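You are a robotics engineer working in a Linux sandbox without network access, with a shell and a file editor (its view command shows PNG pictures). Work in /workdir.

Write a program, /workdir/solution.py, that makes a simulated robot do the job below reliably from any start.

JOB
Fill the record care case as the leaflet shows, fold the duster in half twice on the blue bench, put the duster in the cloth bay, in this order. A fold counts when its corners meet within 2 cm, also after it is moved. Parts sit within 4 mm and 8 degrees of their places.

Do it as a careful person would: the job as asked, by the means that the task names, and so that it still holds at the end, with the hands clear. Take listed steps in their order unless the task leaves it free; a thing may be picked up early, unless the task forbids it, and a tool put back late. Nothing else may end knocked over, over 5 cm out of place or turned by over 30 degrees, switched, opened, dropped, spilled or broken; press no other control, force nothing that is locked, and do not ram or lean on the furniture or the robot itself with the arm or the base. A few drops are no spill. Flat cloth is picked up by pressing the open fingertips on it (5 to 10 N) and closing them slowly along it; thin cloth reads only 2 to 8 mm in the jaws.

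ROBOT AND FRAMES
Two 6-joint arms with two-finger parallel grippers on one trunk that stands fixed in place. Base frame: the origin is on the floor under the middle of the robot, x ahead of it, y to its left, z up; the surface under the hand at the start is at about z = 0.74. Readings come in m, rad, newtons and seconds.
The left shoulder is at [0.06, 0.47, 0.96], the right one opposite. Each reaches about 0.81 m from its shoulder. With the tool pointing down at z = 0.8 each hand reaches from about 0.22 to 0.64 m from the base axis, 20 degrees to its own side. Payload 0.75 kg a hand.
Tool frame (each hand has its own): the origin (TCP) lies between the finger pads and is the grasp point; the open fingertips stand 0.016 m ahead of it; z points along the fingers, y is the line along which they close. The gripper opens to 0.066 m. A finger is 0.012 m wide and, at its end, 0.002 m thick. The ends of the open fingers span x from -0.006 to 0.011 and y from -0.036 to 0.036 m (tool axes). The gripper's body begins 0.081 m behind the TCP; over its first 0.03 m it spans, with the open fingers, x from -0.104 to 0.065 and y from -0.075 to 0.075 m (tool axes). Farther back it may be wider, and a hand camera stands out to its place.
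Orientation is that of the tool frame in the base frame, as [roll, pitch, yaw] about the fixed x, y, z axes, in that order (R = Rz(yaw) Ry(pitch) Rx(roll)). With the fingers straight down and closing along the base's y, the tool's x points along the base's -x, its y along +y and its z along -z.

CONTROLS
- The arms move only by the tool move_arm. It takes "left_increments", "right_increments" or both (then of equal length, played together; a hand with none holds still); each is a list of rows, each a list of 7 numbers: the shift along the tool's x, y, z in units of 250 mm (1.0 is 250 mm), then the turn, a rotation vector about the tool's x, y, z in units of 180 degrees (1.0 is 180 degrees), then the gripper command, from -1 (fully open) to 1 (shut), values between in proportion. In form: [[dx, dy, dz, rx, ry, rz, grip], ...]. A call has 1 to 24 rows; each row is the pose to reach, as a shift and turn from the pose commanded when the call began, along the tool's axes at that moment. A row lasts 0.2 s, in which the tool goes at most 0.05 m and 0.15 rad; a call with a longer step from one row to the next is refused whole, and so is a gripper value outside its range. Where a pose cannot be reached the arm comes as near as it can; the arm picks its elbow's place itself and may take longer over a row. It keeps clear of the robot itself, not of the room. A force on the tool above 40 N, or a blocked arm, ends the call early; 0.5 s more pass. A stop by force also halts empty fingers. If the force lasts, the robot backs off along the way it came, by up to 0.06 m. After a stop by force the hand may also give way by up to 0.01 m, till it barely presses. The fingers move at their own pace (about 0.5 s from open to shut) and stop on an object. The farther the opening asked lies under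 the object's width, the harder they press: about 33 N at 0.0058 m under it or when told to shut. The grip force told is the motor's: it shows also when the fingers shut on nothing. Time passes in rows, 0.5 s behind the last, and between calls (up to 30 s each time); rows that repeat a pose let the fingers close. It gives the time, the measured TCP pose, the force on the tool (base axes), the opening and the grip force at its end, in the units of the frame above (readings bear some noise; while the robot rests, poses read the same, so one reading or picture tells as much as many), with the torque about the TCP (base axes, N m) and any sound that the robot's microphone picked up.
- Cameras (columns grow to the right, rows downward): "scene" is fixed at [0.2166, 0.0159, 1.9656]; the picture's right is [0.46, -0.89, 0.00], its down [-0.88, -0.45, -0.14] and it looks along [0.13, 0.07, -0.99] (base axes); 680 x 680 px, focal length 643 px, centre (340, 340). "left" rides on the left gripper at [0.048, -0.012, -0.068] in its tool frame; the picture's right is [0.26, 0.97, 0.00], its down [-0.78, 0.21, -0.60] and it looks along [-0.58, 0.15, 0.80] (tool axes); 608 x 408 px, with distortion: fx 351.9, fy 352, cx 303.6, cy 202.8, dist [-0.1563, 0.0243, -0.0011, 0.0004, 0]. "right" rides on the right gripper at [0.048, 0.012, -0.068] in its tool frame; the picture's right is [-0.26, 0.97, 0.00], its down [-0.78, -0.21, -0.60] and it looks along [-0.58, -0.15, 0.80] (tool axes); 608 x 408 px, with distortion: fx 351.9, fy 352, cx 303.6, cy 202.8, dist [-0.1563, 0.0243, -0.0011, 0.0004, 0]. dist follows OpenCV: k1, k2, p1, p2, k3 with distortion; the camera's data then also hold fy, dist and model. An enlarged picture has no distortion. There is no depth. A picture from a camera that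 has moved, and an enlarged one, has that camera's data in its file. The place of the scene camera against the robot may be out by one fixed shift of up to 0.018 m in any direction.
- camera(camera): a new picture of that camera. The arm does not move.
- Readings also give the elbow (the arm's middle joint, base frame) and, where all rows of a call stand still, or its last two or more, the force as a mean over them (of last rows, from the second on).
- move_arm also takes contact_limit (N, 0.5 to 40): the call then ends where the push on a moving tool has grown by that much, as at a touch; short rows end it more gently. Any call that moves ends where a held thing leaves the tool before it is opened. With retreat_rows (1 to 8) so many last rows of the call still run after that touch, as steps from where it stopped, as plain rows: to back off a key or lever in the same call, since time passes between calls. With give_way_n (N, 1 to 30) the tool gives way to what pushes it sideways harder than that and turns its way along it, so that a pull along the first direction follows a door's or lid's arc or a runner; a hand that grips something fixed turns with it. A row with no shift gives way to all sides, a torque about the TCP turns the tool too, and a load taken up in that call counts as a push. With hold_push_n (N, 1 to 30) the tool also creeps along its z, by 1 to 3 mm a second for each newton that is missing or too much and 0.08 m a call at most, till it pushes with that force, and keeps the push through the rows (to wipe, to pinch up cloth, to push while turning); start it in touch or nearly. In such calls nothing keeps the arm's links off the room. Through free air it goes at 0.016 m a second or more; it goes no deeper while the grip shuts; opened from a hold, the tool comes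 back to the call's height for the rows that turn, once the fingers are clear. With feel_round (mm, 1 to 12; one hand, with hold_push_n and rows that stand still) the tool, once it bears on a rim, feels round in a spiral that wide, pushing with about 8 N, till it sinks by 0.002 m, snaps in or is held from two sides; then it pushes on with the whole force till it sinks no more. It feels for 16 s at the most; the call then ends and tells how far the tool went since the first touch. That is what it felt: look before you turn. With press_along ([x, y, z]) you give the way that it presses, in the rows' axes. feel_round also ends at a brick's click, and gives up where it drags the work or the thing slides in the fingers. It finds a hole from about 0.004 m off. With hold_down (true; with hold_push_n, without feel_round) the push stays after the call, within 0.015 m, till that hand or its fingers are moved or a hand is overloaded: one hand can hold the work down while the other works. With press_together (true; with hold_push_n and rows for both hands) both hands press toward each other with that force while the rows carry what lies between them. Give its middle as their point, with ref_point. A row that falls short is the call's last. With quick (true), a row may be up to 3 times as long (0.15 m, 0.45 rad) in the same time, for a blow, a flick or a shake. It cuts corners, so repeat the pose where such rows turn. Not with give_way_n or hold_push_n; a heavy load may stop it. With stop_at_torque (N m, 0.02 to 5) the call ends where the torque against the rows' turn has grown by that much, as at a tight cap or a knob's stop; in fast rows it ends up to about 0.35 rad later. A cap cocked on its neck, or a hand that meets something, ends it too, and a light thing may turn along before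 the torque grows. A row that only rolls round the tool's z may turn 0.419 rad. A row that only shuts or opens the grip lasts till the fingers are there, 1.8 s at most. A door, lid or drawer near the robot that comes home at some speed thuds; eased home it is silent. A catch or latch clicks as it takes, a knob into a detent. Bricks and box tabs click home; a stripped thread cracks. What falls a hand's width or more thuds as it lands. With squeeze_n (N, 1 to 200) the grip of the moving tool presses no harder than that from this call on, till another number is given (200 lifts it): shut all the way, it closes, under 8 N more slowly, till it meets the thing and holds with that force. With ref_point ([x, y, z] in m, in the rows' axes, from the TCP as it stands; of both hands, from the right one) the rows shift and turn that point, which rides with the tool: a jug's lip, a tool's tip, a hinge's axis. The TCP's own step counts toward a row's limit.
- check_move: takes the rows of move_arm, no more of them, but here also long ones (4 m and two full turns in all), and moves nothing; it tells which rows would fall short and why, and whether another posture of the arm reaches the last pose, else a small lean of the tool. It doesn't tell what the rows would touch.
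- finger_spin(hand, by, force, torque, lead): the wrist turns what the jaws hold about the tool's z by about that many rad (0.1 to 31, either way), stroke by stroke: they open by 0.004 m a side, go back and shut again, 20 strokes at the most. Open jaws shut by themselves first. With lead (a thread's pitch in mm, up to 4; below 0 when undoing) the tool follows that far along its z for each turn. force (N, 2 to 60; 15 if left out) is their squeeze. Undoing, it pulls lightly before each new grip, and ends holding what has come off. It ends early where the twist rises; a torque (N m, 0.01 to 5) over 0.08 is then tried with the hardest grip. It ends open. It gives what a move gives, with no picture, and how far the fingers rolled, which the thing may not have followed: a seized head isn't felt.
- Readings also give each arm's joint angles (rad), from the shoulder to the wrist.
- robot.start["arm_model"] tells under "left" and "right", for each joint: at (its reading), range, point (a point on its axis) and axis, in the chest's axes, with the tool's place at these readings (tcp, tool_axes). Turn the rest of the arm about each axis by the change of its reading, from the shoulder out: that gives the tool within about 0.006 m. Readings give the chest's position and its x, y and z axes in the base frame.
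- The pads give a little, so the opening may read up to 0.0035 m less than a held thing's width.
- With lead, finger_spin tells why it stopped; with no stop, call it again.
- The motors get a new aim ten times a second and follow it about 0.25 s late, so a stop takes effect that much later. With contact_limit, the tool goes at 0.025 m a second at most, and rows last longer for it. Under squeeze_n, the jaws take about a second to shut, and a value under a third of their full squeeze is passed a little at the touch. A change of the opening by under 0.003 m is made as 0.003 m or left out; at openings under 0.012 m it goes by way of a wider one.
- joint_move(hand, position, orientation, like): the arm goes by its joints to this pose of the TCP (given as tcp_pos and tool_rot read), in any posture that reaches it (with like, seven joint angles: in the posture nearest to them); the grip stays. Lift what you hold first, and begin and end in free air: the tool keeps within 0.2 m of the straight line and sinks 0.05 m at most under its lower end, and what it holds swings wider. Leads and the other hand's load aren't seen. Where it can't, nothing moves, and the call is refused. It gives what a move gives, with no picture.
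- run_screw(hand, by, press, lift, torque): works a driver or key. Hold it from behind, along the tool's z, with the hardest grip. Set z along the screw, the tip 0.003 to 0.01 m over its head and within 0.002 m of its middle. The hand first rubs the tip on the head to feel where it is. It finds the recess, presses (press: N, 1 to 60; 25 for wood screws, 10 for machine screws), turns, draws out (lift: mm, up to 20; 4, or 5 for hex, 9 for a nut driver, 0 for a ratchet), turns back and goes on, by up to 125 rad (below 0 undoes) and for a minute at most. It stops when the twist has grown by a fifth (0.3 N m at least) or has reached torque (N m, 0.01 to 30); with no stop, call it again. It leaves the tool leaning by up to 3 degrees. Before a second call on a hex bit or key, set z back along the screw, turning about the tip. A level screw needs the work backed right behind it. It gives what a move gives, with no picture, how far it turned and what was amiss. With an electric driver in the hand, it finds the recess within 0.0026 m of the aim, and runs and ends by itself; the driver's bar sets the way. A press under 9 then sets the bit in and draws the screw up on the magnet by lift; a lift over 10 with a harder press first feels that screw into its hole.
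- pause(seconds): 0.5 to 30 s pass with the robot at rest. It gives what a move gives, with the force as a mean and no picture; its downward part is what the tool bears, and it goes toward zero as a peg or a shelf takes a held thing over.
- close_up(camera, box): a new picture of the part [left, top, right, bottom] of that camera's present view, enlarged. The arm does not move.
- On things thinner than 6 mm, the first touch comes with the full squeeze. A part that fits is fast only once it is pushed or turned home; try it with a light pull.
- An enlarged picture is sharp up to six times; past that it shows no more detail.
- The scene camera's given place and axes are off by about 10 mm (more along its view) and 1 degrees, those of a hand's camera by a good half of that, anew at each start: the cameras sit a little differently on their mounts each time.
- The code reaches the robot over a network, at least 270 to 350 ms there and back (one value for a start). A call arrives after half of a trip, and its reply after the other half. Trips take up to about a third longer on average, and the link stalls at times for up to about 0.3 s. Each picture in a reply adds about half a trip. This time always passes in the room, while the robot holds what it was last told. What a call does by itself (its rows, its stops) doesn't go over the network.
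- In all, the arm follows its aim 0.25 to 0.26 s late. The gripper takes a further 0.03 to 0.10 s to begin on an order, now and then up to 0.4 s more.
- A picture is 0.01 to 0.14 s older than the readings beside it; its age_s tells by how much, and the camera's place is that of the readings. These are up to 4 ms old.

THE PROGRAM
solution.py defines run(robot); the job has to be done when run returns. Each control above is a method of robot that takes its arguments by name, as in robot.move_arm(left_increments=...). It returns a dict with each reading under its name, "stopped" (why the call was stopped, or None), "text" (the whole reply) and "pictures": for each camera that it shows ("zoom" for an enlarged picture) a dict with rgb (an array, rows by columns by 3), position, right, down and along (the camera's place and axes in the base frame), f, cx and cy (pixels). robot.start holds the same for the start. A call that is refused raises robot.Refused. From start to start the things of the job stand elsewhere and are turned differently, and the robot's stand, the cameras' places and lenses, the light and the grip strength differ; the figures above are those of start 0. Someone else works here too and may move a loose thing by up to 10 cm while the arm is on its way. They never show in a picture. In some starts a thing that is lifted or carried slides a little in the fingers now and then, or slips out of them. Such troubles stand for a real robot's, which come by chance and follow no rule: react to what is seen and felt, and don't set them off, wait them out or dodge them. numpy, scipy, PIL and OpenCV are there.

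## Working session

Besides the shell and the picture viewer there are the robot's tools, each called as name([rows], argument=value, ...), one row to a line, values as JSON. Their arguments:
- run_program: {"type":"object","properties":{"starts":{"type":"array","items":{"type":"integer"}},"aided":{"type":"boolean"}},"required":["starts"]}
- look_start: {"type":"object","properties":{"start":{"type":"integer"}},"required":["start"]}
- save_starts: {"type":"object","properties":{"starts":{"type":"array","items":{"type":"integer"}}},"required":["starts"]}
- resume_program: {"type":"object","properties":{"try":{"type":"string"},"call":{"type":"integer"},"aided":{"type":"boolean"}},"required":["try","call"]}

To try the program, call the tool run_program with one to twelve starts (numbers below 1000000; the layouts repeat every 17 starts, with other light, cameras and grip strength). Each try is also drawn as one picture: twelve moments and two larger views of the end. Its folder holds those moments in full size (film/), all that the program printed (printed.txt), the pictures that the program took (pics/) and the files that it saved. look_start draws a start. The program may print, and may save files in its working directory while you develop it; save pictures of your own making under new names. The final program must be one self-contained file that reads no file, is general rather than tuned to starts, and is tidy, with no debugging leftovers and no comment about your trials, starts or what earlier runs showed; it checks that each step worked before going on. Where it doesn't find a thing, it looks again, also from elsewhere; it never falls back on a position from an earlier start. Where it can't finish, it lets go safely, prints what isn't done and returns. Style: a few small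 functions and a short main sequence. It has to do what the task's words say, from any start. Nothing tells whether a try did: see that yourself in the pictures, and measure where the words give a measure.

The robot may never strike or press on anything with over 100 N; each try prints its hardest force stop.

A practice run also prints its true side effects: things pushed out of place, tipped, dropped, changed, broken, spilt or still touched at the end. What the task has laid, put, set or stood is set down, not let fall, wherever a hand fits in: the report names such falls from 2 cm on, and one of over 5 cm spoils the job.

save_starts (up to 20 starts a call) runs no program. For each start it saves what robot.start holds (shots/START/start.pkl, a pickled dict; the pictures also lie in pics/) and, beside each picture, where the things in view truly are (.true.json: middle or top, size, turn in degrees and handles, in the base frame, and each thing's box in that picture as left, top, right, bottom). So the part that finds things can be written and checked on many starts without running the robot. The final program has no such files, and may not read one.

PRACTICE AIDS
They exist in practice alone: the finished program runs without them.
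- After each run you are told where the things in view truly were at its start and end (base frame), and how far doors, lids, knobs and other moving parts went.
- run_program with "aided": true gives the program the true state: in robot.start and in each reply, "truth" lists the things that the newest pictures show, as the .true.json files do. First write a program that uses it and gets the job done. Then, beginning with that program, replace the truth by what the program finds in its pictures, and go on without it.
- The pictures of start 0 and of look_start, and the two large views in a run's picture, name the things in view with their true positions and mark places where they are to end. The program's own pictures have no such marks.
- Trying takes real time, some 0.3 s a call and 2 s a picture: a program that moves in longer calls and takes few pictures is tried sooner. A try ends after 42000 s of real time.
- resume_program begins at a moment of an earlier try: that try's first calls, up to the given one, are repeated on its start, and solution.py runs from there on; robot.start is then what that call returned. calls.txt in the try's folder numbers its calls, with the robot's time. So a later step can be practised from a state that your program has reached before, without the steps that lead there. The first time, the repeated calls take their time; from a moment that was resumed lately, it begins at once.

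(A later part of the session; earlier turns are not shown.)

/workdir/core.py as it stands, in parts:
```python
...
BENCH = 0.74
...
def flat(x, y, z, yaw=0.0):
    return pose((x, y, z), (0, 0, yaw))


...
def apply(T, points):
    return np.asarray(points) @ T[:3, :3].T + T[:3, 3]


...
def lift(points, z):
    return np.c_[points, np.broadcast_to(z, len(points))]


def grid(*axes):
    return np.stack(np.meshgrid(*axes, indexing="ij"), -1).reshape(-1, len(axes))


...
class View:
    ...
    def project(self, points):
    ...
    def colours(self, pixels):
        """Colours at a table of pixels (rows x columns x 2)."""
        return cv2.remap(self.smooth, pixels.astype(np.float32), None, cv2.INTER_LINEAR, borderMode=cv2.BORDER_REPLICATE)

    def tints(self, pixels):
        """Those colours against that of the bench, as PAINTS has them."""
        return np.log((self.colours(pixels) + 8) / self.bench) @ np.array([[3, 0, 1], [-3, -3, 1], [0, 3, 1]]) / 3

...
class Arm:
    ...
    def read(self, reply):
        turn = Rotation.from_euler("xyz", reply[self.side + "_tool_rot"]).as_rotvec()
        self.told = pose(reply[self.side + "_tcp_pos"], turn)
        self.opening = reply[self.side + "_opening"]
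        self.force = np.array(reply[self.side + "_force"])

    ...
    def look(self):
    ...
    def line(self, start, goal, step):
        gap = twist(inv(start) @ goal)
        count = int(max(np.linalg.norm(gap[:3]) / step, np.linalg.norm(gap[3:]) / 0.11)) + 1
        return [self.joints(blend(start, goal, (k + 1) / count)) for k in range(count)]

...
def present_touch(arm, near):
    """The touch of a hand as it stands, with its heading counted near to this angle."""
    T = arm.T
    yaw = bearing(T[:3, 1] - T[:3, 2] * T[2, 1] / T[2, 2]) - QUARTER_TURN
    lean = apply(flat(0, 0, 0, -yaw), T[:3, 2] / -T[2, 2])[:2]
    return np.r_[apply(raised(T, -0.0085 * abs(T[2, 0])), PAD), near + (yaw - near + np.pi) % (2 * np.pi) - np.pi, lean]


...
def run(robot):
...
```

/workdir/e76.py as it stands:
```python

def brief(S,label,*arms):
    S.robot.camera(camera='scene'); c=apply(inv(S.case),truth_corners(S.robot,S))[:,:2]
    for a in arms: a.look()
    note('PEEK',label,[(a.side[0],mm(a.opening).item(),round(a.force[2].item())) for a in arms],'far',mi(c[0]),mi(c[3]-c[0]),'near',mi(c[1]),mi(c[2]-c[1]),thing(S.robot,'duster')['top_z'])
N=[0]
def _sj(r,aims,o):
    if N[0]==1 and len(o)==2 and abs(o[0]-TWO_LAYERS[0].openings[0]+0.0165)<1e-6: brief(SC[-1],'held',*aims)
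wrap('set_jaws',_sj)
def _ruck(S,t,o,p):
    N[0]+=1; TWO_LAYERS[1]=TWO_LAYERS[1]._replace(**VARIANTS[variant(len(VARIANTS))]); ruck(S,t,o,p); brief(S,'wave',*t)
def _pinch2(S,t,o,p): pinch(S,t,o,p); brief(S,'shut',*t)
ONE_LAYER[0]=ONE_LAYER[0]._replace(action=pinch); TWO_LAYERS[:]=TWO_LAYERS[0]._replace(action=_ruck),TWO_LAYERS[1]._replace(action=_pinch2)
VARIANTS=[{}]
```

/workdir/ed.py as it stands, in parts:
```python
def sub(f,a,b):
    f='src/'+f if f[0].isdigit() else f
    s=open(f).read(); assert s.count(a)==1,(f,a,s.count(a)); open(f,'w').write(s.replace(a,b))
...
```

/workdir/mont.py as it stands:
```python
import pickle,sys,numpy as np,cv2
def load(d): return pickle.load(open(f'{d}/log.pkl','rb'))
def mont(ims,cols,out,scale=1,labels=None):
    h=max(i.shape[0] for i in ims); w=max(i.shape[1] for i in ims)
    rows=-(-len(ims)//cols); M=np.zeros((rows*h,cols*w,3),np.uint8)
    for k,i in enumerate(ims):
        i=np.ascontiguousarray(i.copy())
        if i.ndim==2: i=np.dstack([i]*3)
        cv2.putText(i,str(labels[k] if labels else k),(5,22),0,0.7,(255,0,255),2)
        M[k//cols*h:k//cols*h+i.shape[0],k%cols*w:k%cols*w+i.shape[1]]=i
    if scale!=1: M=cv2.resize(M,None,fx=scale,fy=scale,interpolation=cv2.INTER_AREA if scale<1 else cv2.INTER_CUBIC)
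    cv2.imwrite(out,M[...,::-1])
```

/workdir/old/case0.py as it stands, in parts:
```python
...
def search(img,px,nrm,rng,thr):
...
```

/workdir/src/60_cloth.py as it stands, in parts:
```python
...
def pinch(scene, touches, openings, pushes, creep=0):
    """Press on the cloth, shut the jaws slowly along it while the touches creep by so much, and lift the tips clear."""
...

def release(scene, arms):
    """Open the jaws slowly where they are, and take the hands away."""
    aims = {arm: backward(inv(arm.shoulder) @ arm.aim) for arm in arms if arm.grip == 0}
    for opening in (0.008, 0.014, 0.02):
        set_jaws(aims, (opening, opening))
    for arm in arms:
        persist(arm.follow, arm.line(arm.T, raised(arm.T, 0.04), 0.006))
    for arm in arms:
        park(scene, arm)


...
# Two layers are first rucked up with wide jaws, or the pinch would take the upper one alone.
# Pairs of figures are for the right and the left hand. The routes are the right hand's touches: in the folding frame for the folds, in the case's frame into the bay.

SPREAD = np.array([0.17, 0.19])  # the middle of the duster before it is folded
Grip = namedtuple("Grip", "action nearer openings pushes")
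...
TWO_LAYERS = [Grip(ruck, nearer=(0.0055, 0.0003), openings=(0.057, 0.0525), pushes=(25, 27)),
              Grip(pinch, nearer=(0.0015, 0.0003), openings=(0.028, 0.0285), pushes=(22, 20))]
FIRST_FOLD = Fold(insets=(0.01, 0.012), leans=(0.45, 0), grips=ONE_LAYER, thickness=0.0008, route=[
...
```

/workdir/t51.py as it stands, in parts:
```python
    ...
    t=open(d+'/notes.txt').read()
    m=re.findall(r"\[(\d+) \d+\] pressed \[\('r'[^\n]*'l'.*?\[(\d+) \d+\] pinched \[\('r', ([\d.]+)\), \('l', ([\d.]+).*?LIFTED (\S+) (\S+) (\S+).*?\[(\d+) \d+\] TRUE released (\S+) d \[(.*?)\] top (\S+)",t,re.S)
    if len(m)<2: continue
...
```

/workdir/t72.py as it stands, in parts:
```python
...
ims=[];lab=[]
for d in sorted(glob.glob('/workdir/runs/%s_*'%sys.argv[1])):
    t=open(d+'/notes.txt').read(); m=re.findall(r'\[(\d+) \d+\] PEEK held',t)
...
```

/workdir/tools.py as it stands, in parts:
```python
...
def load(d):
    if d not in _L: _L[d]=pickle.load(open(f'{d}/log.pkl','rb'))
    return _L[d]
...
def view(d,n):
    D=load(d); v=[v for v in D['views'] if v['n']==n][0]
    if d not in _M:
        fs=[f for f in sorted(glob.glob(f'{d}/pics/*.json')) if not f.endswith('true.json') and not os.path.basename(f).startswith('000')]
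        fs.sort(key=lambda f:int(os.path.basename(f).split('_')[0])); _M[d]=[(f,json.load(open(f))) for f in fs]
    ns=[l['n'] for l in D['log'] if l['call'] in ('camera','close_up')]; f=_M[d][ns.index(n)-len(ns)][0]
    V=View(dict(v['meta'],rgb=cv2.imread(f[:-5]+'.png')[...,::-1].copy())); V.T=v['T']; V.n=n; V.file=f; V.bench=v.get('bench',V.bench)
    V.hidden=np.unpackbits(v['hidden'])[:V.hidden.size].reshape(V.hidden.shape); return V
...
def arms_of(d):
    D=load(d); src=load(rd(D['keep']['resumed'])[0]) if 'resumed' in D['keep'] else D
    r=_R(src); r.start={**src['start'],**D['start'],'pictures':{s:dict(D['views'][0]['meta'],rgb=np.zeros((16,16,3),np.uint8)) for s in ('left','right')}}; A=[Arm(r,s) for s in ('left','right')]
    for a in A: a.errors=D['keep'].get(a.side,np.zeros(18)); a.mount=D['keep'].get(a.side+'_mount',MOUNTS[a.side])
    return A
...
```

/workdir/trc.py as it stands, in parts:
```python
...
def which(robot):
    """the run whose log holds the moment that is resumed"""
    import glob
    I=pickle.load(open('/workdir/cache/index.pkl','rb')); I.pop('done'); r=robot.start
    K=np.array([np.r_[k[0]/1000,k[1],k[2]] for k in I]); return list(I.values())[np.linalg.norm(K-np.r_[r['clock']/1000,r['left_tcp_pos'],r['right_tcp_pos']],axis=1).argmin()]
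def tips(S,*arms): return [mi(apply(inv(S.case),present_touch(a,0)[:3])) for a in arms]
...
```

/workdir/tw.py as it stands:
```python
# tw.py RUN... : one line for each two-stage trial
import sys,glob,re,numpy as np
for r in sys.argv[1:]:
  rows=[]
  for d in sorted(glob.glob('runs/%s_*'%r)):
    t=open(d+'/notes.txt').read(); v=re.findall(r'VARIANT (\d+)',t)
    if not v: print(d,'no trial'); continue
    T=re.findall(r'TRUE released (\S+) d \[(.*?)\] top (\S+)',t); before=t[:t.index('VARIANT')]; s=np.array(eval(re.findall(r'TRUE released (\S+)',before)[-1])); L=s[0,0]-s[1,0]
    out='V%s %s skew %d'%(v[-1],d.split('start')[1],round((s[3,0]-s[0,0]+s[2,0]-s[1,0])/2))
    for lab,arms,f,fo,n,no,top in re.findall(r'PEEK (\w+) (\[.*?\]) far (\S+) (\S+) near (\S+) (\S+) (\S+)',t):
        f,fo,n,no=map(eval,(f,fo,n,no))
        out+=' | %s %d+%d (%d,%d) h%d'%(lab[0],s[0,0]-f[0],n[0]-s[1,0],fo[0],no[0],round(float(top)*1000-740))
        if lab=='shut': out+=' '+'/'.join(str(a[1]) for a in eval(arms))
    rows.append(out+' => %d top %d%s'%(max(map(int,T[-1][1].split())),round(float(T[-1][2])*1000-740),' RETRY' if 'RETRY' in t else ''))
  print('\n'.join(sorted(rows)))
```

```bash
cd /workdir && cat src/30_arm.py | sed -n 60,215p; sed -n 1,75p src/20_vision.py
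```

```text
        self.shoulder = pose(np.add(robot.start["arm_model"][side]["point"][1], robot.start["chest position"]))
        self.errors = np.zeros(18)  # joint offsets, then shift and turn of the arm's foot and of its camera
        self.trim = np.zeros(6)  # what the joints need on top of their lead, as learnt at the present spot
        self.bench = None  # the bench's colour in its camera
        self.grip, self.load = OPEN, 0.0
        self.read(robot.start)
        self.aim, self.parking = self.told, self.q
        self.mount = inv(self.told) @ View(robot.start["pictures"][side]).told  # its camera in the tool frame, as told

    def read(self, reply):
        turn = Rotation.from_euler("xyz", reply[self.side + "_tool_rot"]).as_rotvec()
        self.told = pose(reply[self.side + "_tcp_pos"], turn)
        self.opening = reply[self.side + "_opening"]
        self.force = np.array(reply[self.side + "_force"])

    @property
    def q(self):
        return backward(inv(self.shoulder) @ self.told)

    @property
    def T(self):
        return self.place(self.q)

    @property
    def foot(self):
        """The shoulder's place in the room frame."""
        return self.shoulder @ pose(self.errors[6:9], self.errors[9:12])

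    def place(self, q):
        return self.foot @ forward(q + self.errors[:6])

    def joints(self, T):
        return backward(inv(self.foot) @ T) - self.errors[:6]

    def reaches(self, T):
        q = self.joints(T)
        return abs(q[0]) < 1.5 and -0.6 < q[1] < 1.19 and 0.55 < q[2] < 2.65 and abs(q[3]) < 1.7 and 0.3 < q[4] < 2.1 and abs(q[5]) < 2.9

    def eye(self, told):
        """True pose of the hand camera from the pose told with a picture."""
        q = backward(inv(self.shoulder) @ told @ inv(self.mount))
        return self.place(q) @ pose(self.errors[12:15], self.errors[15:]) @ self.mount

    def look(self):
        view = View(self.robot.camera(camera=self.side)["pictures"][self.side])
        self.told = view.told @ inv(self.mount)
        view.T, view.bench = self.eye(view.told), view.bench if self.bench is None else self.bench
        for side in (-1, 1):
            corners = finger_corners(self.opening, side)
            share = np.linspace(0, 1, 8)[:, None, None, None]
            points = (corners[:4, None] * (1 - share) + corners[None, 4:] * share).reshape(-1, 3)
            pixels = view.project(apply(self.T, points)).astype(np.int32)
            cv2.fillConvexPoly(view.hidden, cv2.convexHull(pixels), 1)
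        return view

    def jump(self, T):
        """Go through free air by the robot's own planning, which also sets the aim anew."""
        self.aim = self.shoulder @ forward(self.joints(T))
        angles = Rotation.from_matrix(self.aim[:3, :3]).as_euler("xyz")
        check([self], self.robot.joint_move(hand=self.side, position=self.aim[:3, 3].tolist(), orientation=angles.tolist()))

    def row(self, aim):
        return [*(twist(inv(self.aim) @ aim) / np.repeat([0.25, np.pi], 3)).tolist(), float(1 - 2 * self.grip / OPEN)]

    def lead(self, q, direction):
        return q + friction_lead(q, direction, self.load) + self.trim

    def leads(self, path, rest):
        """Joint aims that lead each joint along a path against its friction; at rest the lead is taken off."""
        steps = np.diff([self.q] + path, axis=0)
        steps += 0.3 * (path[-1] - self.q) * (len(path) < 9)
        aims = [self.lead(q, np.clip(step / 0.0008, -1, 1)) for q, step in zip(path, steps)]
        return aims + [aims[-1]] * 2 + [self.lead(path[-1], 0)] if rest else aims

    def follow(self, path, rest=True):
        play({self: self.leads(path, rest)})

    def line(self, start, goal, step):
        gap = twist(inv(start) @ goal)
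        count = int(max(np.linalg.norm(gap[:3]) / step, np.linalg.norm(gap[3:]) / 0.11)) + 1
        return [self.joints(blend(start, goal, (k + 1) / count)) for k in range(count)]

    def move(self, *goals, step=0.03, rest=True):
        """Go straight from pose to pose."""
        self.follow([q for leg in zip((self.T, *goals), goals) for q in self.line(*leg, step)], rest)

    def lower(self, start, goal, step=0.002):
        """Come from start to goal in one steady move, as small corrections stick and jump; gives what it is off."""
        self.follow(self.line(self.T, start, 0.008) + self.line(start, goal, step))
        return (self.T - goal)[:3, 3]

    def settle(self, start, goal, tolerance, tries=3):
        """Come down like that through free air, learning the joints' friction, till it ends near enough."""
        for _ in range(tries):
            off = self.lower(start, goal, 0.003)
            self.trim = self.trim + np.clip(0.6 * (self.joints(goal) - self.q), -0.006, 0.006)
            if np.linalg.norm(off * (1, 1, 0.6)) < tolerance:
                return

    def swing(self, goal):
        """Go to a pose high above the bench by turning all joints evenly."""
        self.follow(sweep(self.q, self.joints(goal)))

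    def swing_aside(self):
        self.swing(self.place(self.parking))
        self.jump(self.place(self.parking))

    def stay(self, grips, **options):
        """Keep the aim while the jaws go through these openings."""
        self.grip = grips[-1]
        rows = [[0.0] * 6 + [float(1 - 2 * grip / OPEN)] for grip in grips]
        check([self], self.robot.move_arm(**{self.side + "_increments": rows}, **options))


def check(arms, reply):
    """Take the readings of a call. One that ended early leaves the arms resting where they got to."""
    for arm in arms:
        arm.read(reply)
    if reply["stopped"] or "out of reach" in reply["text"]:
        for arm in arms:
            arm.aim = arm.shoulder @ forward(arm.lead(arm.q, 0))
        raise Retry(reply["stopped"] or "out of reach")


def play(aims):
    """Play each arm's list of joint aims as rows, all in step."""
    rows = {arm: [arm.aim] for arm in aims}
    for angles in zip(*aims.values()):
        legs = {arm: (rows[arm][-1], arm.shoulder @ forward(q)) for arm, q in zip(aims, angles)}
        steps = np.array([twist(inv(start) @ end) for start, end in legs.values()]).reshape(-1, 2, 3)
        count = int((np.linalg.norm(steps, axis=-1) / (0.047, 0.14)).max()) + 1
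        for arm, leg in legs.items():
            rows[arm] += [blend(*leg, (k + 1) / count) for k in range(count)]
    for first in range(1, max(map(len, rows.values()), default=0), 24):
        batch = {arm: poses[first:first + 24] for arm, poses in rows.items()}
        check(batch, arm.robot.move_arm(**{arm.side + "_increments": [arm.row(T) for T in batch[arm]] for arm in batch}))
        for arm in batch:
            arm.aim = batch[arm][-1]


def parkings(arm, eye):
    """Joint angles that keep the hand close by the robot's side, those first that hide least of the bench from this eye."""
    out, shoulder = np.sign(arm.shoulder[1, 3]), arm.shoulder[:3, 3]
    rays = unit(lift(grid(np.arange(0.28, 0.72, 0.02), np.arange(-0.55, 0.45, 0.02)), BENCH) - eye)

    def hiding(q):
        T = arm.place(q)
        elbow = shoulder + apply(pose(turn=(0, 0, q[0])) @ pose(turn=(0, q[1] + CRANK, 0)), (0, 0, UPPER))
        joints = [shoulder, elbow, apply(T, (0, 0, -HAND)), T[:3, 3]]
        links = np.linspace(joints[:-1], joints[1:], 8).reshape(-1, 3)
        return np.mean(np.linalg.norm(np.cross(rays[:, None], links - eye), axis=-1).min(1) < 0.055) + 0.02 * abs(q[0])

    return sorted([arm.joints(tool(shoulder + (ahead, 0.2 * out, 0.04), 0)) for ahead in np.linspace(0.2, -0.3, 5)], key=hiding)


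def viewpoints(arm, case, count):

# ---------------------------------------------------------------- pictures

class View:
    """A picture with its lens and its camera's pose: as told, and as corrected (T)."""

    def __init__(self, picture):
        self.rgb = picture["rgb"]
        self.smooth = cv2.GaussianBlur(self.rgb.astype(np.float32), (0, 0), 0.8)
        self.focal = np.array([picture["f"], picture.get("fy", picture["f"])])
        self.centre = np.array([picture["cx"], picture["cy"]]) - 0.5
        self.dist = np.array(picture.get("dist", np.zeros(5)), float)
        axes = np.column_stack([picture[k] for k in ("right", "down", "along")])
        self.told = self.T = pose(picture["position"], Rotation.from_matrix(axes).as_rotvec())
        self.hidden = np.zeros(self.rgb.shape[:2], np.uint8)
        sample = self.smooth[::8, ::8].reshape(-1, 3) + 8
        blue = sample[:, 2] / sample[:, 0]
        self.bench = np.median(sample[blue >= np.quantile(blue, 0.7)], axis=0)  # the bluest large thing in a wide view

    def project(self, points):
        d = (points - self.T[:3, 3]) @ self.T[:3, :3]
        depth = np.maximum(d[..., 2], 1e-3)
        x, y = d[..., 0] / depth, d[..., 1] / depth
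        k1, k2, p1, p2, k3 = self.dist
        r2 = np.minimum(x * x + y * y, 2.0)
        gain = 1 + r2 * (k1 + r2 * (k2 + r2 * k3))
        bent = [x * gain + 2 * p1 * x * y + p2 * (r2 + 2 * x * x), y * gain + 2 * p2 * x * y + p1 * (r2 + 2 * y * y)]
        return np.stack(bent, -1) * self.focal + self.centre

    def shows(self, pixels, margin=3):
        height, width = self.hidden.shape
        u, v = np.moveaxis(np.clip(pixels, 0, (width - 1, height - 1)).astype(int), -1, 0)
        return (u >= margin) & (u < width - margin) & (v >= margin) & (v < height - margin) & (self.hidden[v, u] == 0)

    def colours(self, pixels):
        """Colours at a table of pixels (rows x columns x 2)."""
        return cv2.remap(self.smooth, pixels.astype(np.float32), None, cv2.INTER_LINEAR, borderMode=cv2.BORDER_REPLICATE)

    def tints(self, pixels):
        """Those colours against that of the bench, as PAINTS has them."""
        return np.log((self.colours(pixels) + 8) / self.bench) @ np.array([[3, 0, 1], [-3, -3, 1], [0, 3, 1]]) / 3

    def top_view(self, xs, ys, z):
        """The picture as a map of the plane at height z, and where it is known."""
        pixels = self.project(lift(grid(xs, ys), z)).reshape(len(xs), len(ys), 2)
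        return self.colours(pixels), self.shows(pixels)


def edge_pixels(view, edges, T):
    """Those edge points of a model at T that the view can see, with their pixels and normals there."""
    points, tangents = edges(apply(inv(T), view.T[:3, 3]))
    pixels = view.project(apply(T, points))
    along = unit(view.project(apply(T, points + 1e-4 * tangents)) - pixels)
    seen = view.shows(pixels)
    return points[seen], pixels[seen], along[seen] @ [[0, -1], [1, 0]]


def find_edges(view, pixels, normals, span, signed):
    """Offset and strength of the sharpest step in colour (signed: rise in red) along each normal.

    A step in brightness alone counts for less, as shadows make those.
    """
    steps = np.arange(-span - 1, span + 1.01, 0.5)
    line = pixels[:, None] + steps[:, None] * normals[:, None]
    side = (normals @ [[0, 1], [-1, 0]])[:, None]
    profile = sum(view.colours(line + k * side) for k in (-1, 0, 1)) / 3
    rise = profile[:, 2:] - profile[:, :-2]
    rise = rise[..., 0] if signed else np.linalg.norm(rise - 0.7 * rise.mean(-1, keepdims=True), axis=-1) / 0.75
    peak = (rise[:, 1:-1] >= rise[:, :-2]) & (rise[:, 1:-1] >= rise[:, 2:])
    merit = peak * np.sqrt(np.maximum(rise[:, 1:-1], 0)) * np.exp(-0.7 * (steps[2:-2] / span) ** 2)
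    best = merit.argmax(1)
    a, b, c = (rise[np.arange(len(best)), best + k] for k in range(3))
    offset = steps[best + 2] + 0.25 * np.clip((a - c) / np.minimum(a - 2 * b + c, -1e-6), -1, 1)
    return offset, np.where(merit.max(1) > 0, b, 0)
```

```bash
cd /workdir && cat > t81.py <<'E'
# wave apex at the free edge, against the stage-2 finger centre
from tools import *
import re,sys,subprocess
def profile(v,F,h=0.018):
    us,ws=np.arange(-0.02,0.0201,0.00025),np.arange(-0.012,0.03,0.00025)
    P=apply(F,lift(grid(us,ws),h)).reshape(len(us),len(ws),3); px=v.project(P)
    y=-v.tints(px)[...,1]; return us,(y>0.45).sum(1)*0.25-12,v.colours(px)
rows=[];ims=[];lab=[]
for r in sys.argv[1:]:
  tw={l.split()[1]:l for l in subprocess.run(['python3','tw.py',r],capture_output=True,text=True).stdout.split('\n') if l.startswith('V')}
  for d in sorted(glob.glob('/workdir/runs/%s_*'%r)):
    t=open(d+'/notes.txt').read(); m=re.findall(r'\[(\d+) \d+\] PEEK wave',t)
    if not m: continue
    n=int(m[0]); D=load(d); L,R=arms_of(d); v=view(d,n)
    p=[int(k) for k in re.findall(r'\[(\d+) \d+\] pressed',t) if int(k)>n][0]
    L.read([x for x in D['log'] if x['n']<=p and 'left_tcp_pos' in x['r']][-1]['r']); tc=present_touch(L,np.pi/2)
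    F=flat(tc[0],tc[1],BENCH,tc[3]-np.pi/2)
    us,e,im=profile(v,F); sel=np.abs(us)<0.011; es=np.convolve(e,np.ones(5)/5,'same'); k=np.argmax(np.where(sel,es,-99))
    s=d.split('start')[1]; l=tw[s]
    rows.append('%s apex %5.1f out %4.1f open %.0f | %s'%(r,us[k]*1000,es[k],L.opening*1000,re.sub(r'\| h [^|]*','',l)[:80]+l[l.index('=>'):][:6]*(len(l)>105)))
    im=np.ascontiguousarray(np.clip(im.transpose(1,0,2)[::-1]*1.3,0,255).astype(np.uint8)); cv2.line(im,(80,0),(80,20),(255,0,0)); ims.append(im); lab.append(s)
print('\n'.join(rows)); mont(ims,9,'v/a.png',labels=lab,scale=1)
E
python3 t81.py 163 164 165 166 167 168 169
```

```text
163 apex  -1.5 out 11.0 open 32 | V1 1803 skew 0 | w 9+14 (2,-5) h18 | s 16+21 (1,-2) h24 2.1/3.4 => 5 top 12
163 apex  -0.2 out 10.7 open 32 | V1 1806 skew 0 | w 9+9 (-1,-1) h20 | s 16+20 (0,-4) h28 2.3/3.6 => 5 top 14
163 apex  -3.0 out 11.8 open 32 | V0 1820 skew 0 | w 8+8 (0,-2) h19 | s 15+38 (0,-19) h28 2.4/3.4 => 18 top 16
163 apex  -0.2 out 10.8 open 32 | V0 1837 skew 0 | w 8+10 (2,0) h19 | s 17+22 (2,-2) h26 2.4/3.2 => 11 top 17
163 apex  -1.0 out  9.9 open 32 | V0 1838 skew 0 | w 8+11 (-1,-1) h20 | s 15+25 (-1,-4) h25 4.2/2.9 => 6 top 12
163 apex  -8.2 out 11.5 open 32 | V1 1840 skew 2 | w 8+11 (2,0) h18 | s 17+24 (6,1) h26 4.1/9.6 => 97 top 24
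163 apex  -0.2 out 12.8 open 32 | V1 1842 skew 0 | w 8+10 (2,0) h19 | s 14+23 (1,-4) h27 4.4/3.4 => 7 top 12
163 apex  -0.2 out  8.5 open 32 | V0 1843 skew -2 | w 9+8 (-1,-1) h19 | s 17+17 (0,-2) h26 2.0/2.7 => 9 top 14
163 apex   0.0 out 11.5 open 32 | V0 1844 skew -2 | w 8+8 (-2,-2) h19 | s 17+17 (1,-1) h22 3.7/3.3 => 5 top 11
163 apex  -0.5 out 11.0 open 32 | V1 1854 skew 2 | w 8+9 (2,1) h20 | s 19+18 (4,-1) h25 2.4/3.2 => 15 top 18
163 apex  -3.2 out 10.8 open 32 | V0 1855 skew 0 | w 10+10 (1,-2) h19 | s 19+22 (5,-2) h23 4.1/2.9 => 7 top 15
163 apex  -0.7 out 12.0 open 32 | V1 1857 skew -2 | w 9+7 (-1,-2) h20 | s 15+33 (-1,-14) h26 4.1/3.1 => 15 top 14
164 apex  -4.7 out 12.2 open 32 | V0 1840 skew 1 | w 10+8 (1,1) h21 | s 18+18 (3,-2) h30 2.4/2.2 => 14 top 17
164 apex  -2.7 out 10.3 open 32 | V0 1859 skew -2 | w 10+10 (-1,-2) h19 | s 16+20 (0,-3) h24 2.5/3.2 => 5 top 15
164 apex  -2.7 out 12.0 open 32 | V0 1860 skew -2 | w 7+11 (-1,-3) h19 | s 14+40 (0,-16) h26 2.6/4.3 => 10 top 11
164 apex  -5.0 out 12.5 open 29 | V1 1861 skew 1 | w 10+11 (2,0) h21 | s 15+26 (2,-3) h25 2.4/2.6 => 7 top 17
164 apex  -4.2 out 11.2 open 32 | V0 1871 skew 1 | w 9+9 (2,1) h19 | s 14+22 (5,0) h26 3.5/2.0 => 89 top 24
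164 apex  -1.2 out 12.2 open 29 | V1 1872 skew 0 | w 9+9 (0,-1) h20 | s 15+21 (0,-2) h24 2.2/3.2 => 7 top 13
164 apex  -3.7 out  9.5 open 32 | V0 1874 skew 0 | w 9+9 (1,0) h20 | s 19+23 (4,-4) h27 2.1/1.9 => 17 top 20
164 apex  -1.7 out 12.2 open 29 | V1 1876 skew 0 | w 9+12 (1,-3) h21 | s 14+21 (0,-2) h24 4.0/3.1 => 6 top 11
164 apex  -0.7 out  9.0 open 32 | V0 1877 skew -2 | w 9+11 (-1,-2) h21 | s 17+40 (2,-18) h27 2.6/3.0 => 19 top 17
164 apex  -3.5 out 14.2 open 29 | V1 1878 skew 0 | w 9+7 (0,-2) h17 | s 16+18 (1,-1) h24 2.0/3.3 => 8 top 13
164 apex  -1.7 out 10.3 open 29 | V1 1888 skew 0 | w 7+11 (1,0) h19 | s 13+23 (1,0) h23 4.0/2.9 => 8 top 12
164 apex  -2.0 out 11.2 open 29 | V1 1889 skew 0 | w 9+10 (0,-2) h18 | s 17+18 (0,-2) h22 2.9/3.8 => 8 top 13
165 apex   0.3 out 10.0 open 28 | V0 1871 skew 0 | w 7+12 (0,-2) h19 | s 15+22 (1,-1) h26 4.7/3.1 => 5 top 14
165 apex  -3.0 out 11.3 open 28 | V0 1874 skew -1 | w 8+9 (-2,-2) h20 | s 16+18 (1,-1) h25 2.2/3.0 => 5 top 13
165 apex   1.0 out 11.2 open 24 | V1 1877 skew -1 | w 9+11 (-1,-2) h17 | s 17+18 (0,-1) h22 2.3/3.5 => 5 top 11
165 apex  -0.2 out 10.5 open 26 | V1 1891 skew 0 | w 10+8 (0,-1) h19 | s 19+18 (0,-3) h24 2.4/3.2 => 5 top 12
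165 apex  -0.7 out 10.3 open 29 | V0 1893 skew -4 | w 7+10 (-3,-4) h18 | s 15+20 (-1,-4) h26 3.2/3.2 => 6 top 11
165 apex  -0.2 out 10.8 open 28 | V0 1894 skew -3 | w 7+10 (-2,-3) h18 | s 18+20 (0,-3) h23 2.6/3.3 => 5 top 12
165 apex   0.3 out 11.8 open 26 | V1 1895 skew 0 | w 9+13 (2,-4) h19 | s 15+21 (1,-2) h25 3.8/2.9 => 5 top 11
165 apex   0.8 out 10.0 open 26 | V1 1905 skew 1 | w 6+9 (2,1) h16 | s 16+36 (10,-13) h22 3.8/1.8 => 179 top 34
165 apex  -2.5 out  9.5 open 26 | V1 1906 skew -1 | w 9+8 (-2,-2) h19 | s 16+18 (0,-3) h23 2.2/2.9 => 5 top 11
165 apex   0.0 out 12.8 open 29 | V0 1908 skew 1 | w 8+11 (1,0) h20 | s 19+35 (2,-12) h28 2.0/3.1 => 17 top 13
165 apex  -1.7 out 10.0 open 26 | V1 1910 skew -1 | w 6+10 (-1,-2) h20 | s 11+22 (0,-3) h26 2.6/3.5 => 3 top 12
165 apex  -1.0 out 11.5 open 29 | V0 1911 skew -2 | w 8+10 (-2,-3) h18 | s 17+18 (-1,-3) h24 2.3/2.9 => 5 top 15
166 apex  -5.0 out 13.2 open 36 | V1 1905 skew 1 | w 10+10 (1,1) h21 | s 15+25 (4,-2) h25 2.1/3.5 => 298 top 10 RE
166 apex   0.3 out 12.0 open 22 | V0 1908 skew 2 | w 9+9 (2,1) h20 | s 17+15 (14,-1) h23 4.1/1.6 | w -34+69 (12,-4=> 299
166 apex  -2.5 out 12.5 open 35 | V1 1912 skew -2 | w 7+11 (-2,-3) h20 | s 15+24 (1,-3) h27 2.3/3.0 => 293 top 22 => 293
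166 apex  -2.0 out 10.0 open 34 | V1 1922 skew 0 | w 7+15 (2,-3) h18 | s 13+43 (1,-17) h27 3.0/3.0 => 293 top 14 R
166 apex  -4.7 out 11.8 open 36 | V1 1923 skew 0 | w 8+9 (0,-2) h19 | s 14+24 (4,-3) h25 2.6/3.0 => 283 top 16 RET
166 apex   3.0 out  9.1 open 22 | V0 1925 skew -1 | w 6+10 (-1,-2) h20 => 298 top 16 RETRY
166 apex  -2.5 out 10.0 open 21 | V0 1927 skew 0 | w 10+10 (2,0) h22 | s 14+20 (12,-3) h24 1.8/1.8 => 299 top 16 R
166 apex   1.8 out  9.0 open 22 | V0 1928 skew -2 | w 11+11 (-1,-3) h20 | s 19+15 (0,-2) h23 1.9/2.7 | w -20+41 (-=> 6 t
166 apex   1.0 out 11.0 open 22 | V0 1929 skew -2 | w 8+11 (-1,-3) h20 | s 17+17 (-1,-3) h25 4.1/3.0 => 269 top 25=> 269
166 apex  -6.7 out 12.2 open 35 | V1 1939 skew 0 | w 8+10 (1,0) h19 | s 15+23 (5,-1) h26 2.2/2.2 => 293 top 13 RET
167 apex   1.8 out 11.0 open 22 | V1 1905 skew 1 | w 10+9 (3,0) h19 | s 23+14 (19,-7) h19 4.2/1.8 | w -3+30 (3,-4)=> 25 
167 apex  -4.0 out 13.5 open 36 | V2 1908 skew 0 | w 9+9 (0,0) h20 | s 14+22 (3,-2) h22 2.5/3.1 | w -15+38 (-2,-3)=> 300
167 apex   2.8 out 10.8 open 22 | V0 1925 skew 0 | w 6+12 (2,-2) h19 | w -7+29 (3,-1) h17 | s 1+37 (3,-1) h26 3.7/=> 13 
167 apex   2.5 out 10.3 open 22 | V0 1940 skew 0 | w 6+13 (0,-2) h20 | w -2+27 (3,-1) h19 | s 1+38 (3,-1) h24 2.6/=> 12 
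167 apex  -1.5 out 11.8 open 22 | V1 1942 skew 0 | w 12+9 (2,0) h21 | s 19+16 (3,-1) h24 2.4/2.2 | w -10+33 (2,0) => 15 
167 apex   3.0 out 10.5 open 22 | V1 1944 skew 0 | w 6+13 (-1,-1) h19 | s 15+18 (3,0) h20 3.8/1.6 | w -5+29 (-2,-3=> 307
167 apex   1.3 out 11.0 open 22 | V0 1945 skew -4 | w 9+9 (-3,-4) h19 | s 24+11 (6,-8) h20 2.2/1.5 | w 6+18 (-2,-6=> 261
167 apex   0.0 out  8.8 open 36 | V2 1946 skew -2 | w 5+13 (-1,-2) h19 | s 16+36 (2,-16) h26 2.2/2.9 | w -22+47 (-=> 302
167 apex  -8.0 out 11.8 open 36 | V2 1956 skew 0 | w 11+9 (0,-1) h20 | s 17+24 (7,-3) h25 2.2/4.6 | w -20+50 (0,-6=> 11 
168 apex  -4.2 out 11.2 open 34 | V2 1905 skew 0 | w 8+10 (2,0) h19 | s 14+38 (1,0) h26 2.4/4.2 | w -15+44 (-1,-3)=> 12 
168 apex  -2.2 out 13.0 open 35 | V2 1908 skew 0 | w 8+11 (-1,-1) h19 | s 14+22 (1,-2) h29 2.3/4.7 | w -26+51 (-3,=> 13 
168 apex  -7.7 out 11.8 open 36 | V2 1925 skew 0 | w 10+8 (-1,-2) h20 | s 15+27 (2,-3) h27 2.3/3.0 | w -17+41 (-2,=> 43 
168 apex   1.5 out  8.0 open 21 | V1 1940 skew -1 | w 9+11 (-1,-3) h21 | w 3+19 (-4,-5) h19 | s 7+30 (1,-9) h30 2.=> 303
168 apex  -0.2 out 12.2 open 22 | V1 1942 skew 2 | w 10+10 (2,1) h21 | s 15+18 (0,0) h27 4.1/3.4 | w -6+27 (0,0) h=> 5 t
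168 apex   1.8 out 10.3 open 22 | V0 1944 skew -1 | w 8+12 (0,-2) h19 | s 15+20 (0,-3) h24 3.8/2.9 | w -1+27 (1,-2=> 7 t
168 apex   2.8 out 10.5 open 22 | V1 1945 skew -2 | w 9+10 (-1,-2) h20 | w 7+13 (4,1) h21 | s 14+22 (3,0) h27 1.3/=> 299
168 apex  -0.2 out 11.8 open 22 | V0 1946 skew -2 | w 9+10 (-1,-2) h20 | s 16+16 (-1,-3) h24 2.5/3.6 | w -5+24 (-1=> 5 t
168 apex   0.3 out 10.0 open 22 | V0 1956 skew -2 | w 8+11 (-1,-2) h18 | s 16+18 (-1,-3) h25 4.0/3.3 | w -6+28 (0,=> 5 t
169 apex  -1.0 out 11.0 open 29 | V0 148 skew 0 | w 9+10 (2,0) h19 | s 14+22 (1,-2) h27 2.3/2.6 => 5 top 19
169 apex   3.5 out 11.0 open 28 | V0 157 skew 0 | w 6+13 (1,1) h20 | s 16+20 (8,-1) h26 2.4/1.9 | w 0+26 (8,2) h22=> 297
169 apex  -1.7 out 11.8 open 28 | V0 204 skew 1 | w 11+9 (2,0) h20 | s 17+18 (2,-1) h21 2.3/3.2 => 4 top 23
169 apex  -1.2 out 10.7 open 29 | V0 209 skew 0 | w 8+12 (2,-2) h20 | s 13+21 (2,-2) h24 3.9/3.0 => 6 top 22
169 apex   0.3 out 10.8 open 28 | V0 210 skew 1 | w 6+10 (1,0) h20 | s 15+39 (1,-13) h28 2.0/3.2 => 7 top 18 RETRY
169 apex   1.3 out 10.7 open 28 | V0 211 skew -2 | w 8+9 (-1,-1) h19 | s 19+16 (0,-2) h23 2.9/3.2 => 6 top 18
169 apex   0.8 out  9.8 open 28 | V0 212 skew -2 | w 8+11 (-2,-3) h17 | s 15+28 (0,-5) h26 2.4/3.1 => 4 top 19
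169 apex  -3.0 out 13.5 open 28 | V0 213 skew 0 | w 10+9 (0,1) h20 | s 14+22 (0,-1) h24 4.0/3.4 => 5 top 19 RETRY
169 apex   3.3 out 10.5 open 29 | V0 214 skew -2 | w 6+13 (-1,-1) h19 | s 14+22 (-1,-2) h25 3.7/3.1 => 4 top 18
169 apex  -5.0 out 14.5 open 29 | V0 215 skew 0 | w 12+7 (2,0) h21 | s 37+18 (21,0) h22 2.5/3.0 => 51 top 19 RETRY
169 apex  -0.5 out 13.0 open 29 | V0 216 skew 0 | w 6+11 (-1,-2) h18 | s 14+22 (0,-2) h24 1.8/3.2 => 14 top 25 RET
```

View /workdir/v/a.png

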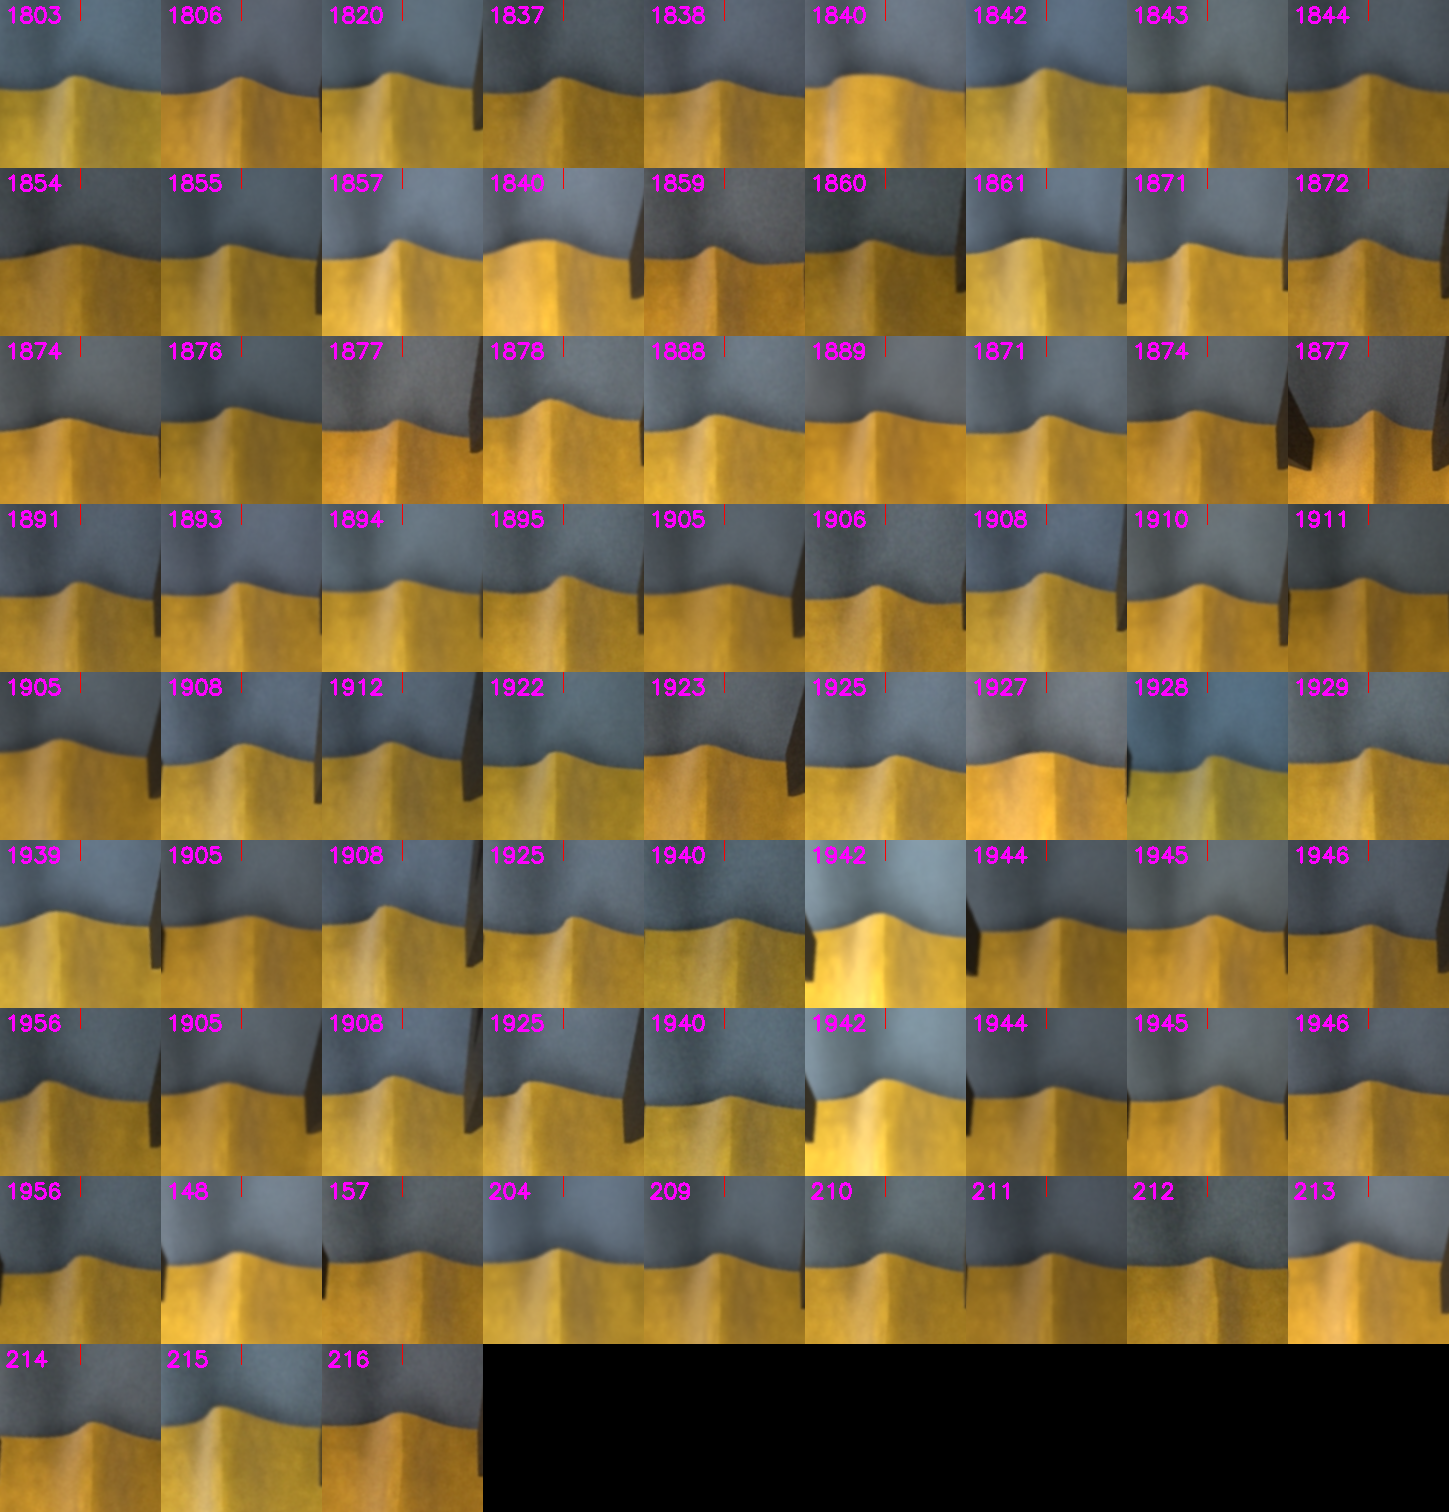

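```bash
cd /workdir && cat > t82.py <<'E'
# wave apex at the crease, against the stage-2 finger centre
from tools import *
import re,sys,subprocess
ims=[];lab=[];rows=[]
for r in sys.argv[1:]:
  tw={l.split()[1]:l for l in subprocess.run(['python3','tw.py',r],capture_output=True,text=True).stdout.split('\n') if l.startswith('V')}
  for d in sorted(glob.glob('/workdir/runs/%s_*'%r)):
    t=open(d+'/notes.txt').read(); m=re.findall(r'\[(\d+) \d+\] PEEK wave',t)
    if not m: continue
    n=int(m[0]); D=load(d); L,R=arms_of(d); v=view(d,n-1)
    p=[int(k) for k in re.findall(r'\[(\d+) \d+\] pressed',t) if int(k)>n][0]
    R.read([x for x in D['log'] if x['n']<=p and 'right_tcp_pos' in x['r']][-1]['r']); tc=present_touch(R,np.pi/2)
    F=flat(tc[0],tc[1],BENCH,tc[3]-np.pi/2)
    us,ws=np.arange(-0.02,0.0201,0.00025),np.arange(-0.03,0.012,0.00025)
    P=apply(F,lift(grid(us,ws),0.015)).reshape(len(us),len(ws),3); im=v.colours(v.project(P))
    s=d.split('start')[1]; o=re.search(r'h\d+ (\d\.\d)/',tw[s]).group(1)
    im=np.ascontiguousarray(np.clip(im.transpose(1,0,2)[::-1]*1.3,0,255).astype(np.uint8)); cv2.line(im,(80,140),(80,168),(255,0,0))
    for sg in(-1,1): cv2.circle(im,(int(80+sg*R.opening*2000),48),2,(255,0,0),-1)
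    rows.append((o,s,im))
rows.sort(key=lambda r:r[0]); mont([r[2] for r in rows],9,'v/a.png',labels=['%s %s'%r[:2] for r in rows],scale=1)
E
python3 t82.py 163 164 165 169
```

```text
(no output)
```

View /workdir/v/a.png

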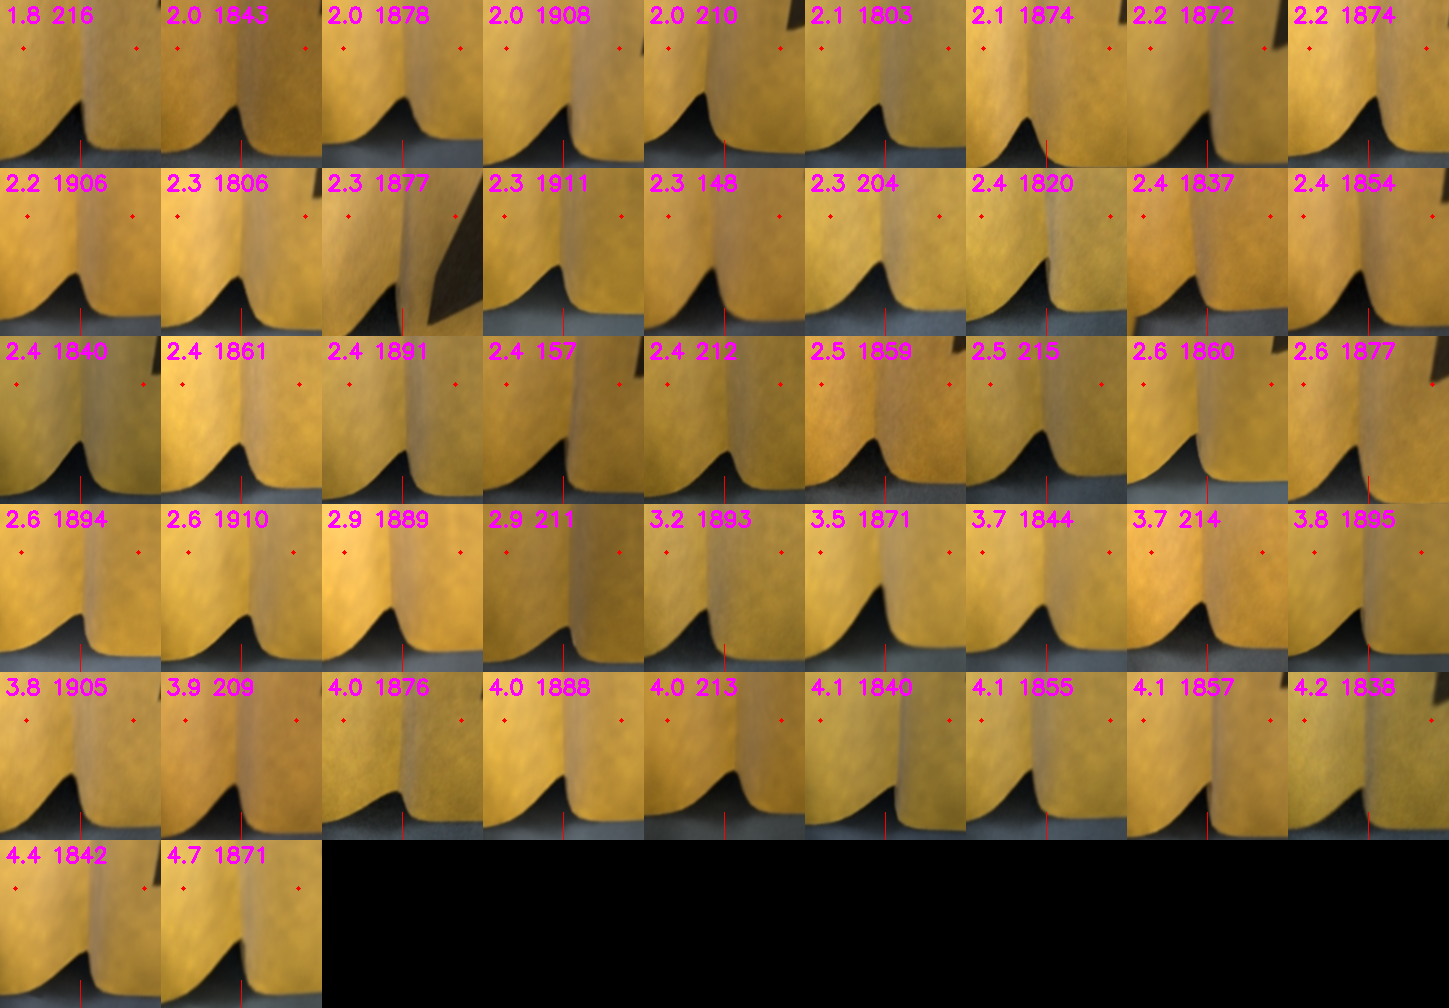

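```bash
cd /workdir && python3 - <<'E'
from ed import *
sub('src/60_cloth.py','''def release(scene, arms):''','''def pinch_wave(scene, touches, openings, pushes):
    """Pinch a wave. The left jaws go astride its crest, which their camera shows jutting out at the duster's edge."""
    (_, left), cell = touches, 0.00025
    view, frame = left.look(), flat(*touches[left][:4])
    outs, asides = np.arange(0, 0.016, cell), np.arange(-0.011, 0.011, cell)
    points = apply(frame, lift(grid(outs, asides), 0.018)).reshape(len(outs), len(asides), 3)
    juts = cell * (view.tints(view.project(points))[..., 1] < -0.45).sum(0)
    crest = np.average(asides, weights=np.maximum(juts - juts.max() + 0.001, 0))
    touches[left][:3] = apply(frame, (max(juts.max() - 0.011, -0.003), crest - 0.0018, 0))
    pinch(scene, touches, openings, pushes)


def release(scene, arms):''')
sub('src/60_cloth.py','Grip(pinch, nearer=(0.0015, 0.0003), openings=(0.028, 0.0285)','Grip(pinch_wave, nearer=(0.0015, 0), openings=(0.028, 0.0275)')
sub('src/60_cloth.py','''# Pairs of figures are for the right and the left hand. The routes are the right hand's touches: in the folding frame for the folds, in the case's frame into the bay.''','''# Pairs of figures are for the right and the left hand. The routes are the right hand's touches: in the folding frame
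# for the folds, in the case's frame into the bay.''')
sub('e76.py','pinch(S,t,o,p); brief','pinch_wave(S,t,o,p); brief')
E
cat co.py e76s.py; ./build.sh tr.py trc.py e76.py e76s.py co.py; python3 -c "print([s for s in range(1957,2080) if s%17 in (1,2,4,6,7,8)])"
```

```text
def peek(S,label,*arms):
    for a in arms: a.look()
    S.robot.camera(camera='scene'); note('PEEK',label,[(a.side[0],mm(a.opening).item(),round(a.force[2].item())) for a in arms],*tips(S,*arms),mi(apply(inv(S.case),truth_corners(S.robot,S))[:,:2]))
def cloth_only(robot):
    arms=[Arm(robot,'left'),Arm(robot,'right')]
    S=get_ready(robot,arms); KEEP['case']=S.case
    for a in arms: KEEP[a.side]=a.errors; KEEP[a.side+'_bench']=a.bench
    v=S.zoom(apply(S.case,(0.15,0,0)),0.38); S.find_leaflet(v); S.find_parts(v,PARTS)
    return S,arms
def main(robot):
    S,arms=cloth_only(robot)
    with suppress(Unfinished): fold_twice(S,arms)
run=harness(main)

def _f(r,*a):
    if N[0]: raise Unfinished('enough')
wrap('fold',_f)
[1957, 1959, 1961, 1962, 1963, 1973, 1974, 1976, 1978, 1979, 1980, 1990, 1991, 1993, 1995, 1996, 1997, 2007, 2008, 2010, 2012, 2013, 2014, 2024, 2025, 2027, 2029, 2030, 2031, 2041, 2042, 2044, 2046, 2047, 2048, 2058, 2059, 2061, 2063, 2064, 2065, 2075, 2076, 2078]
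```

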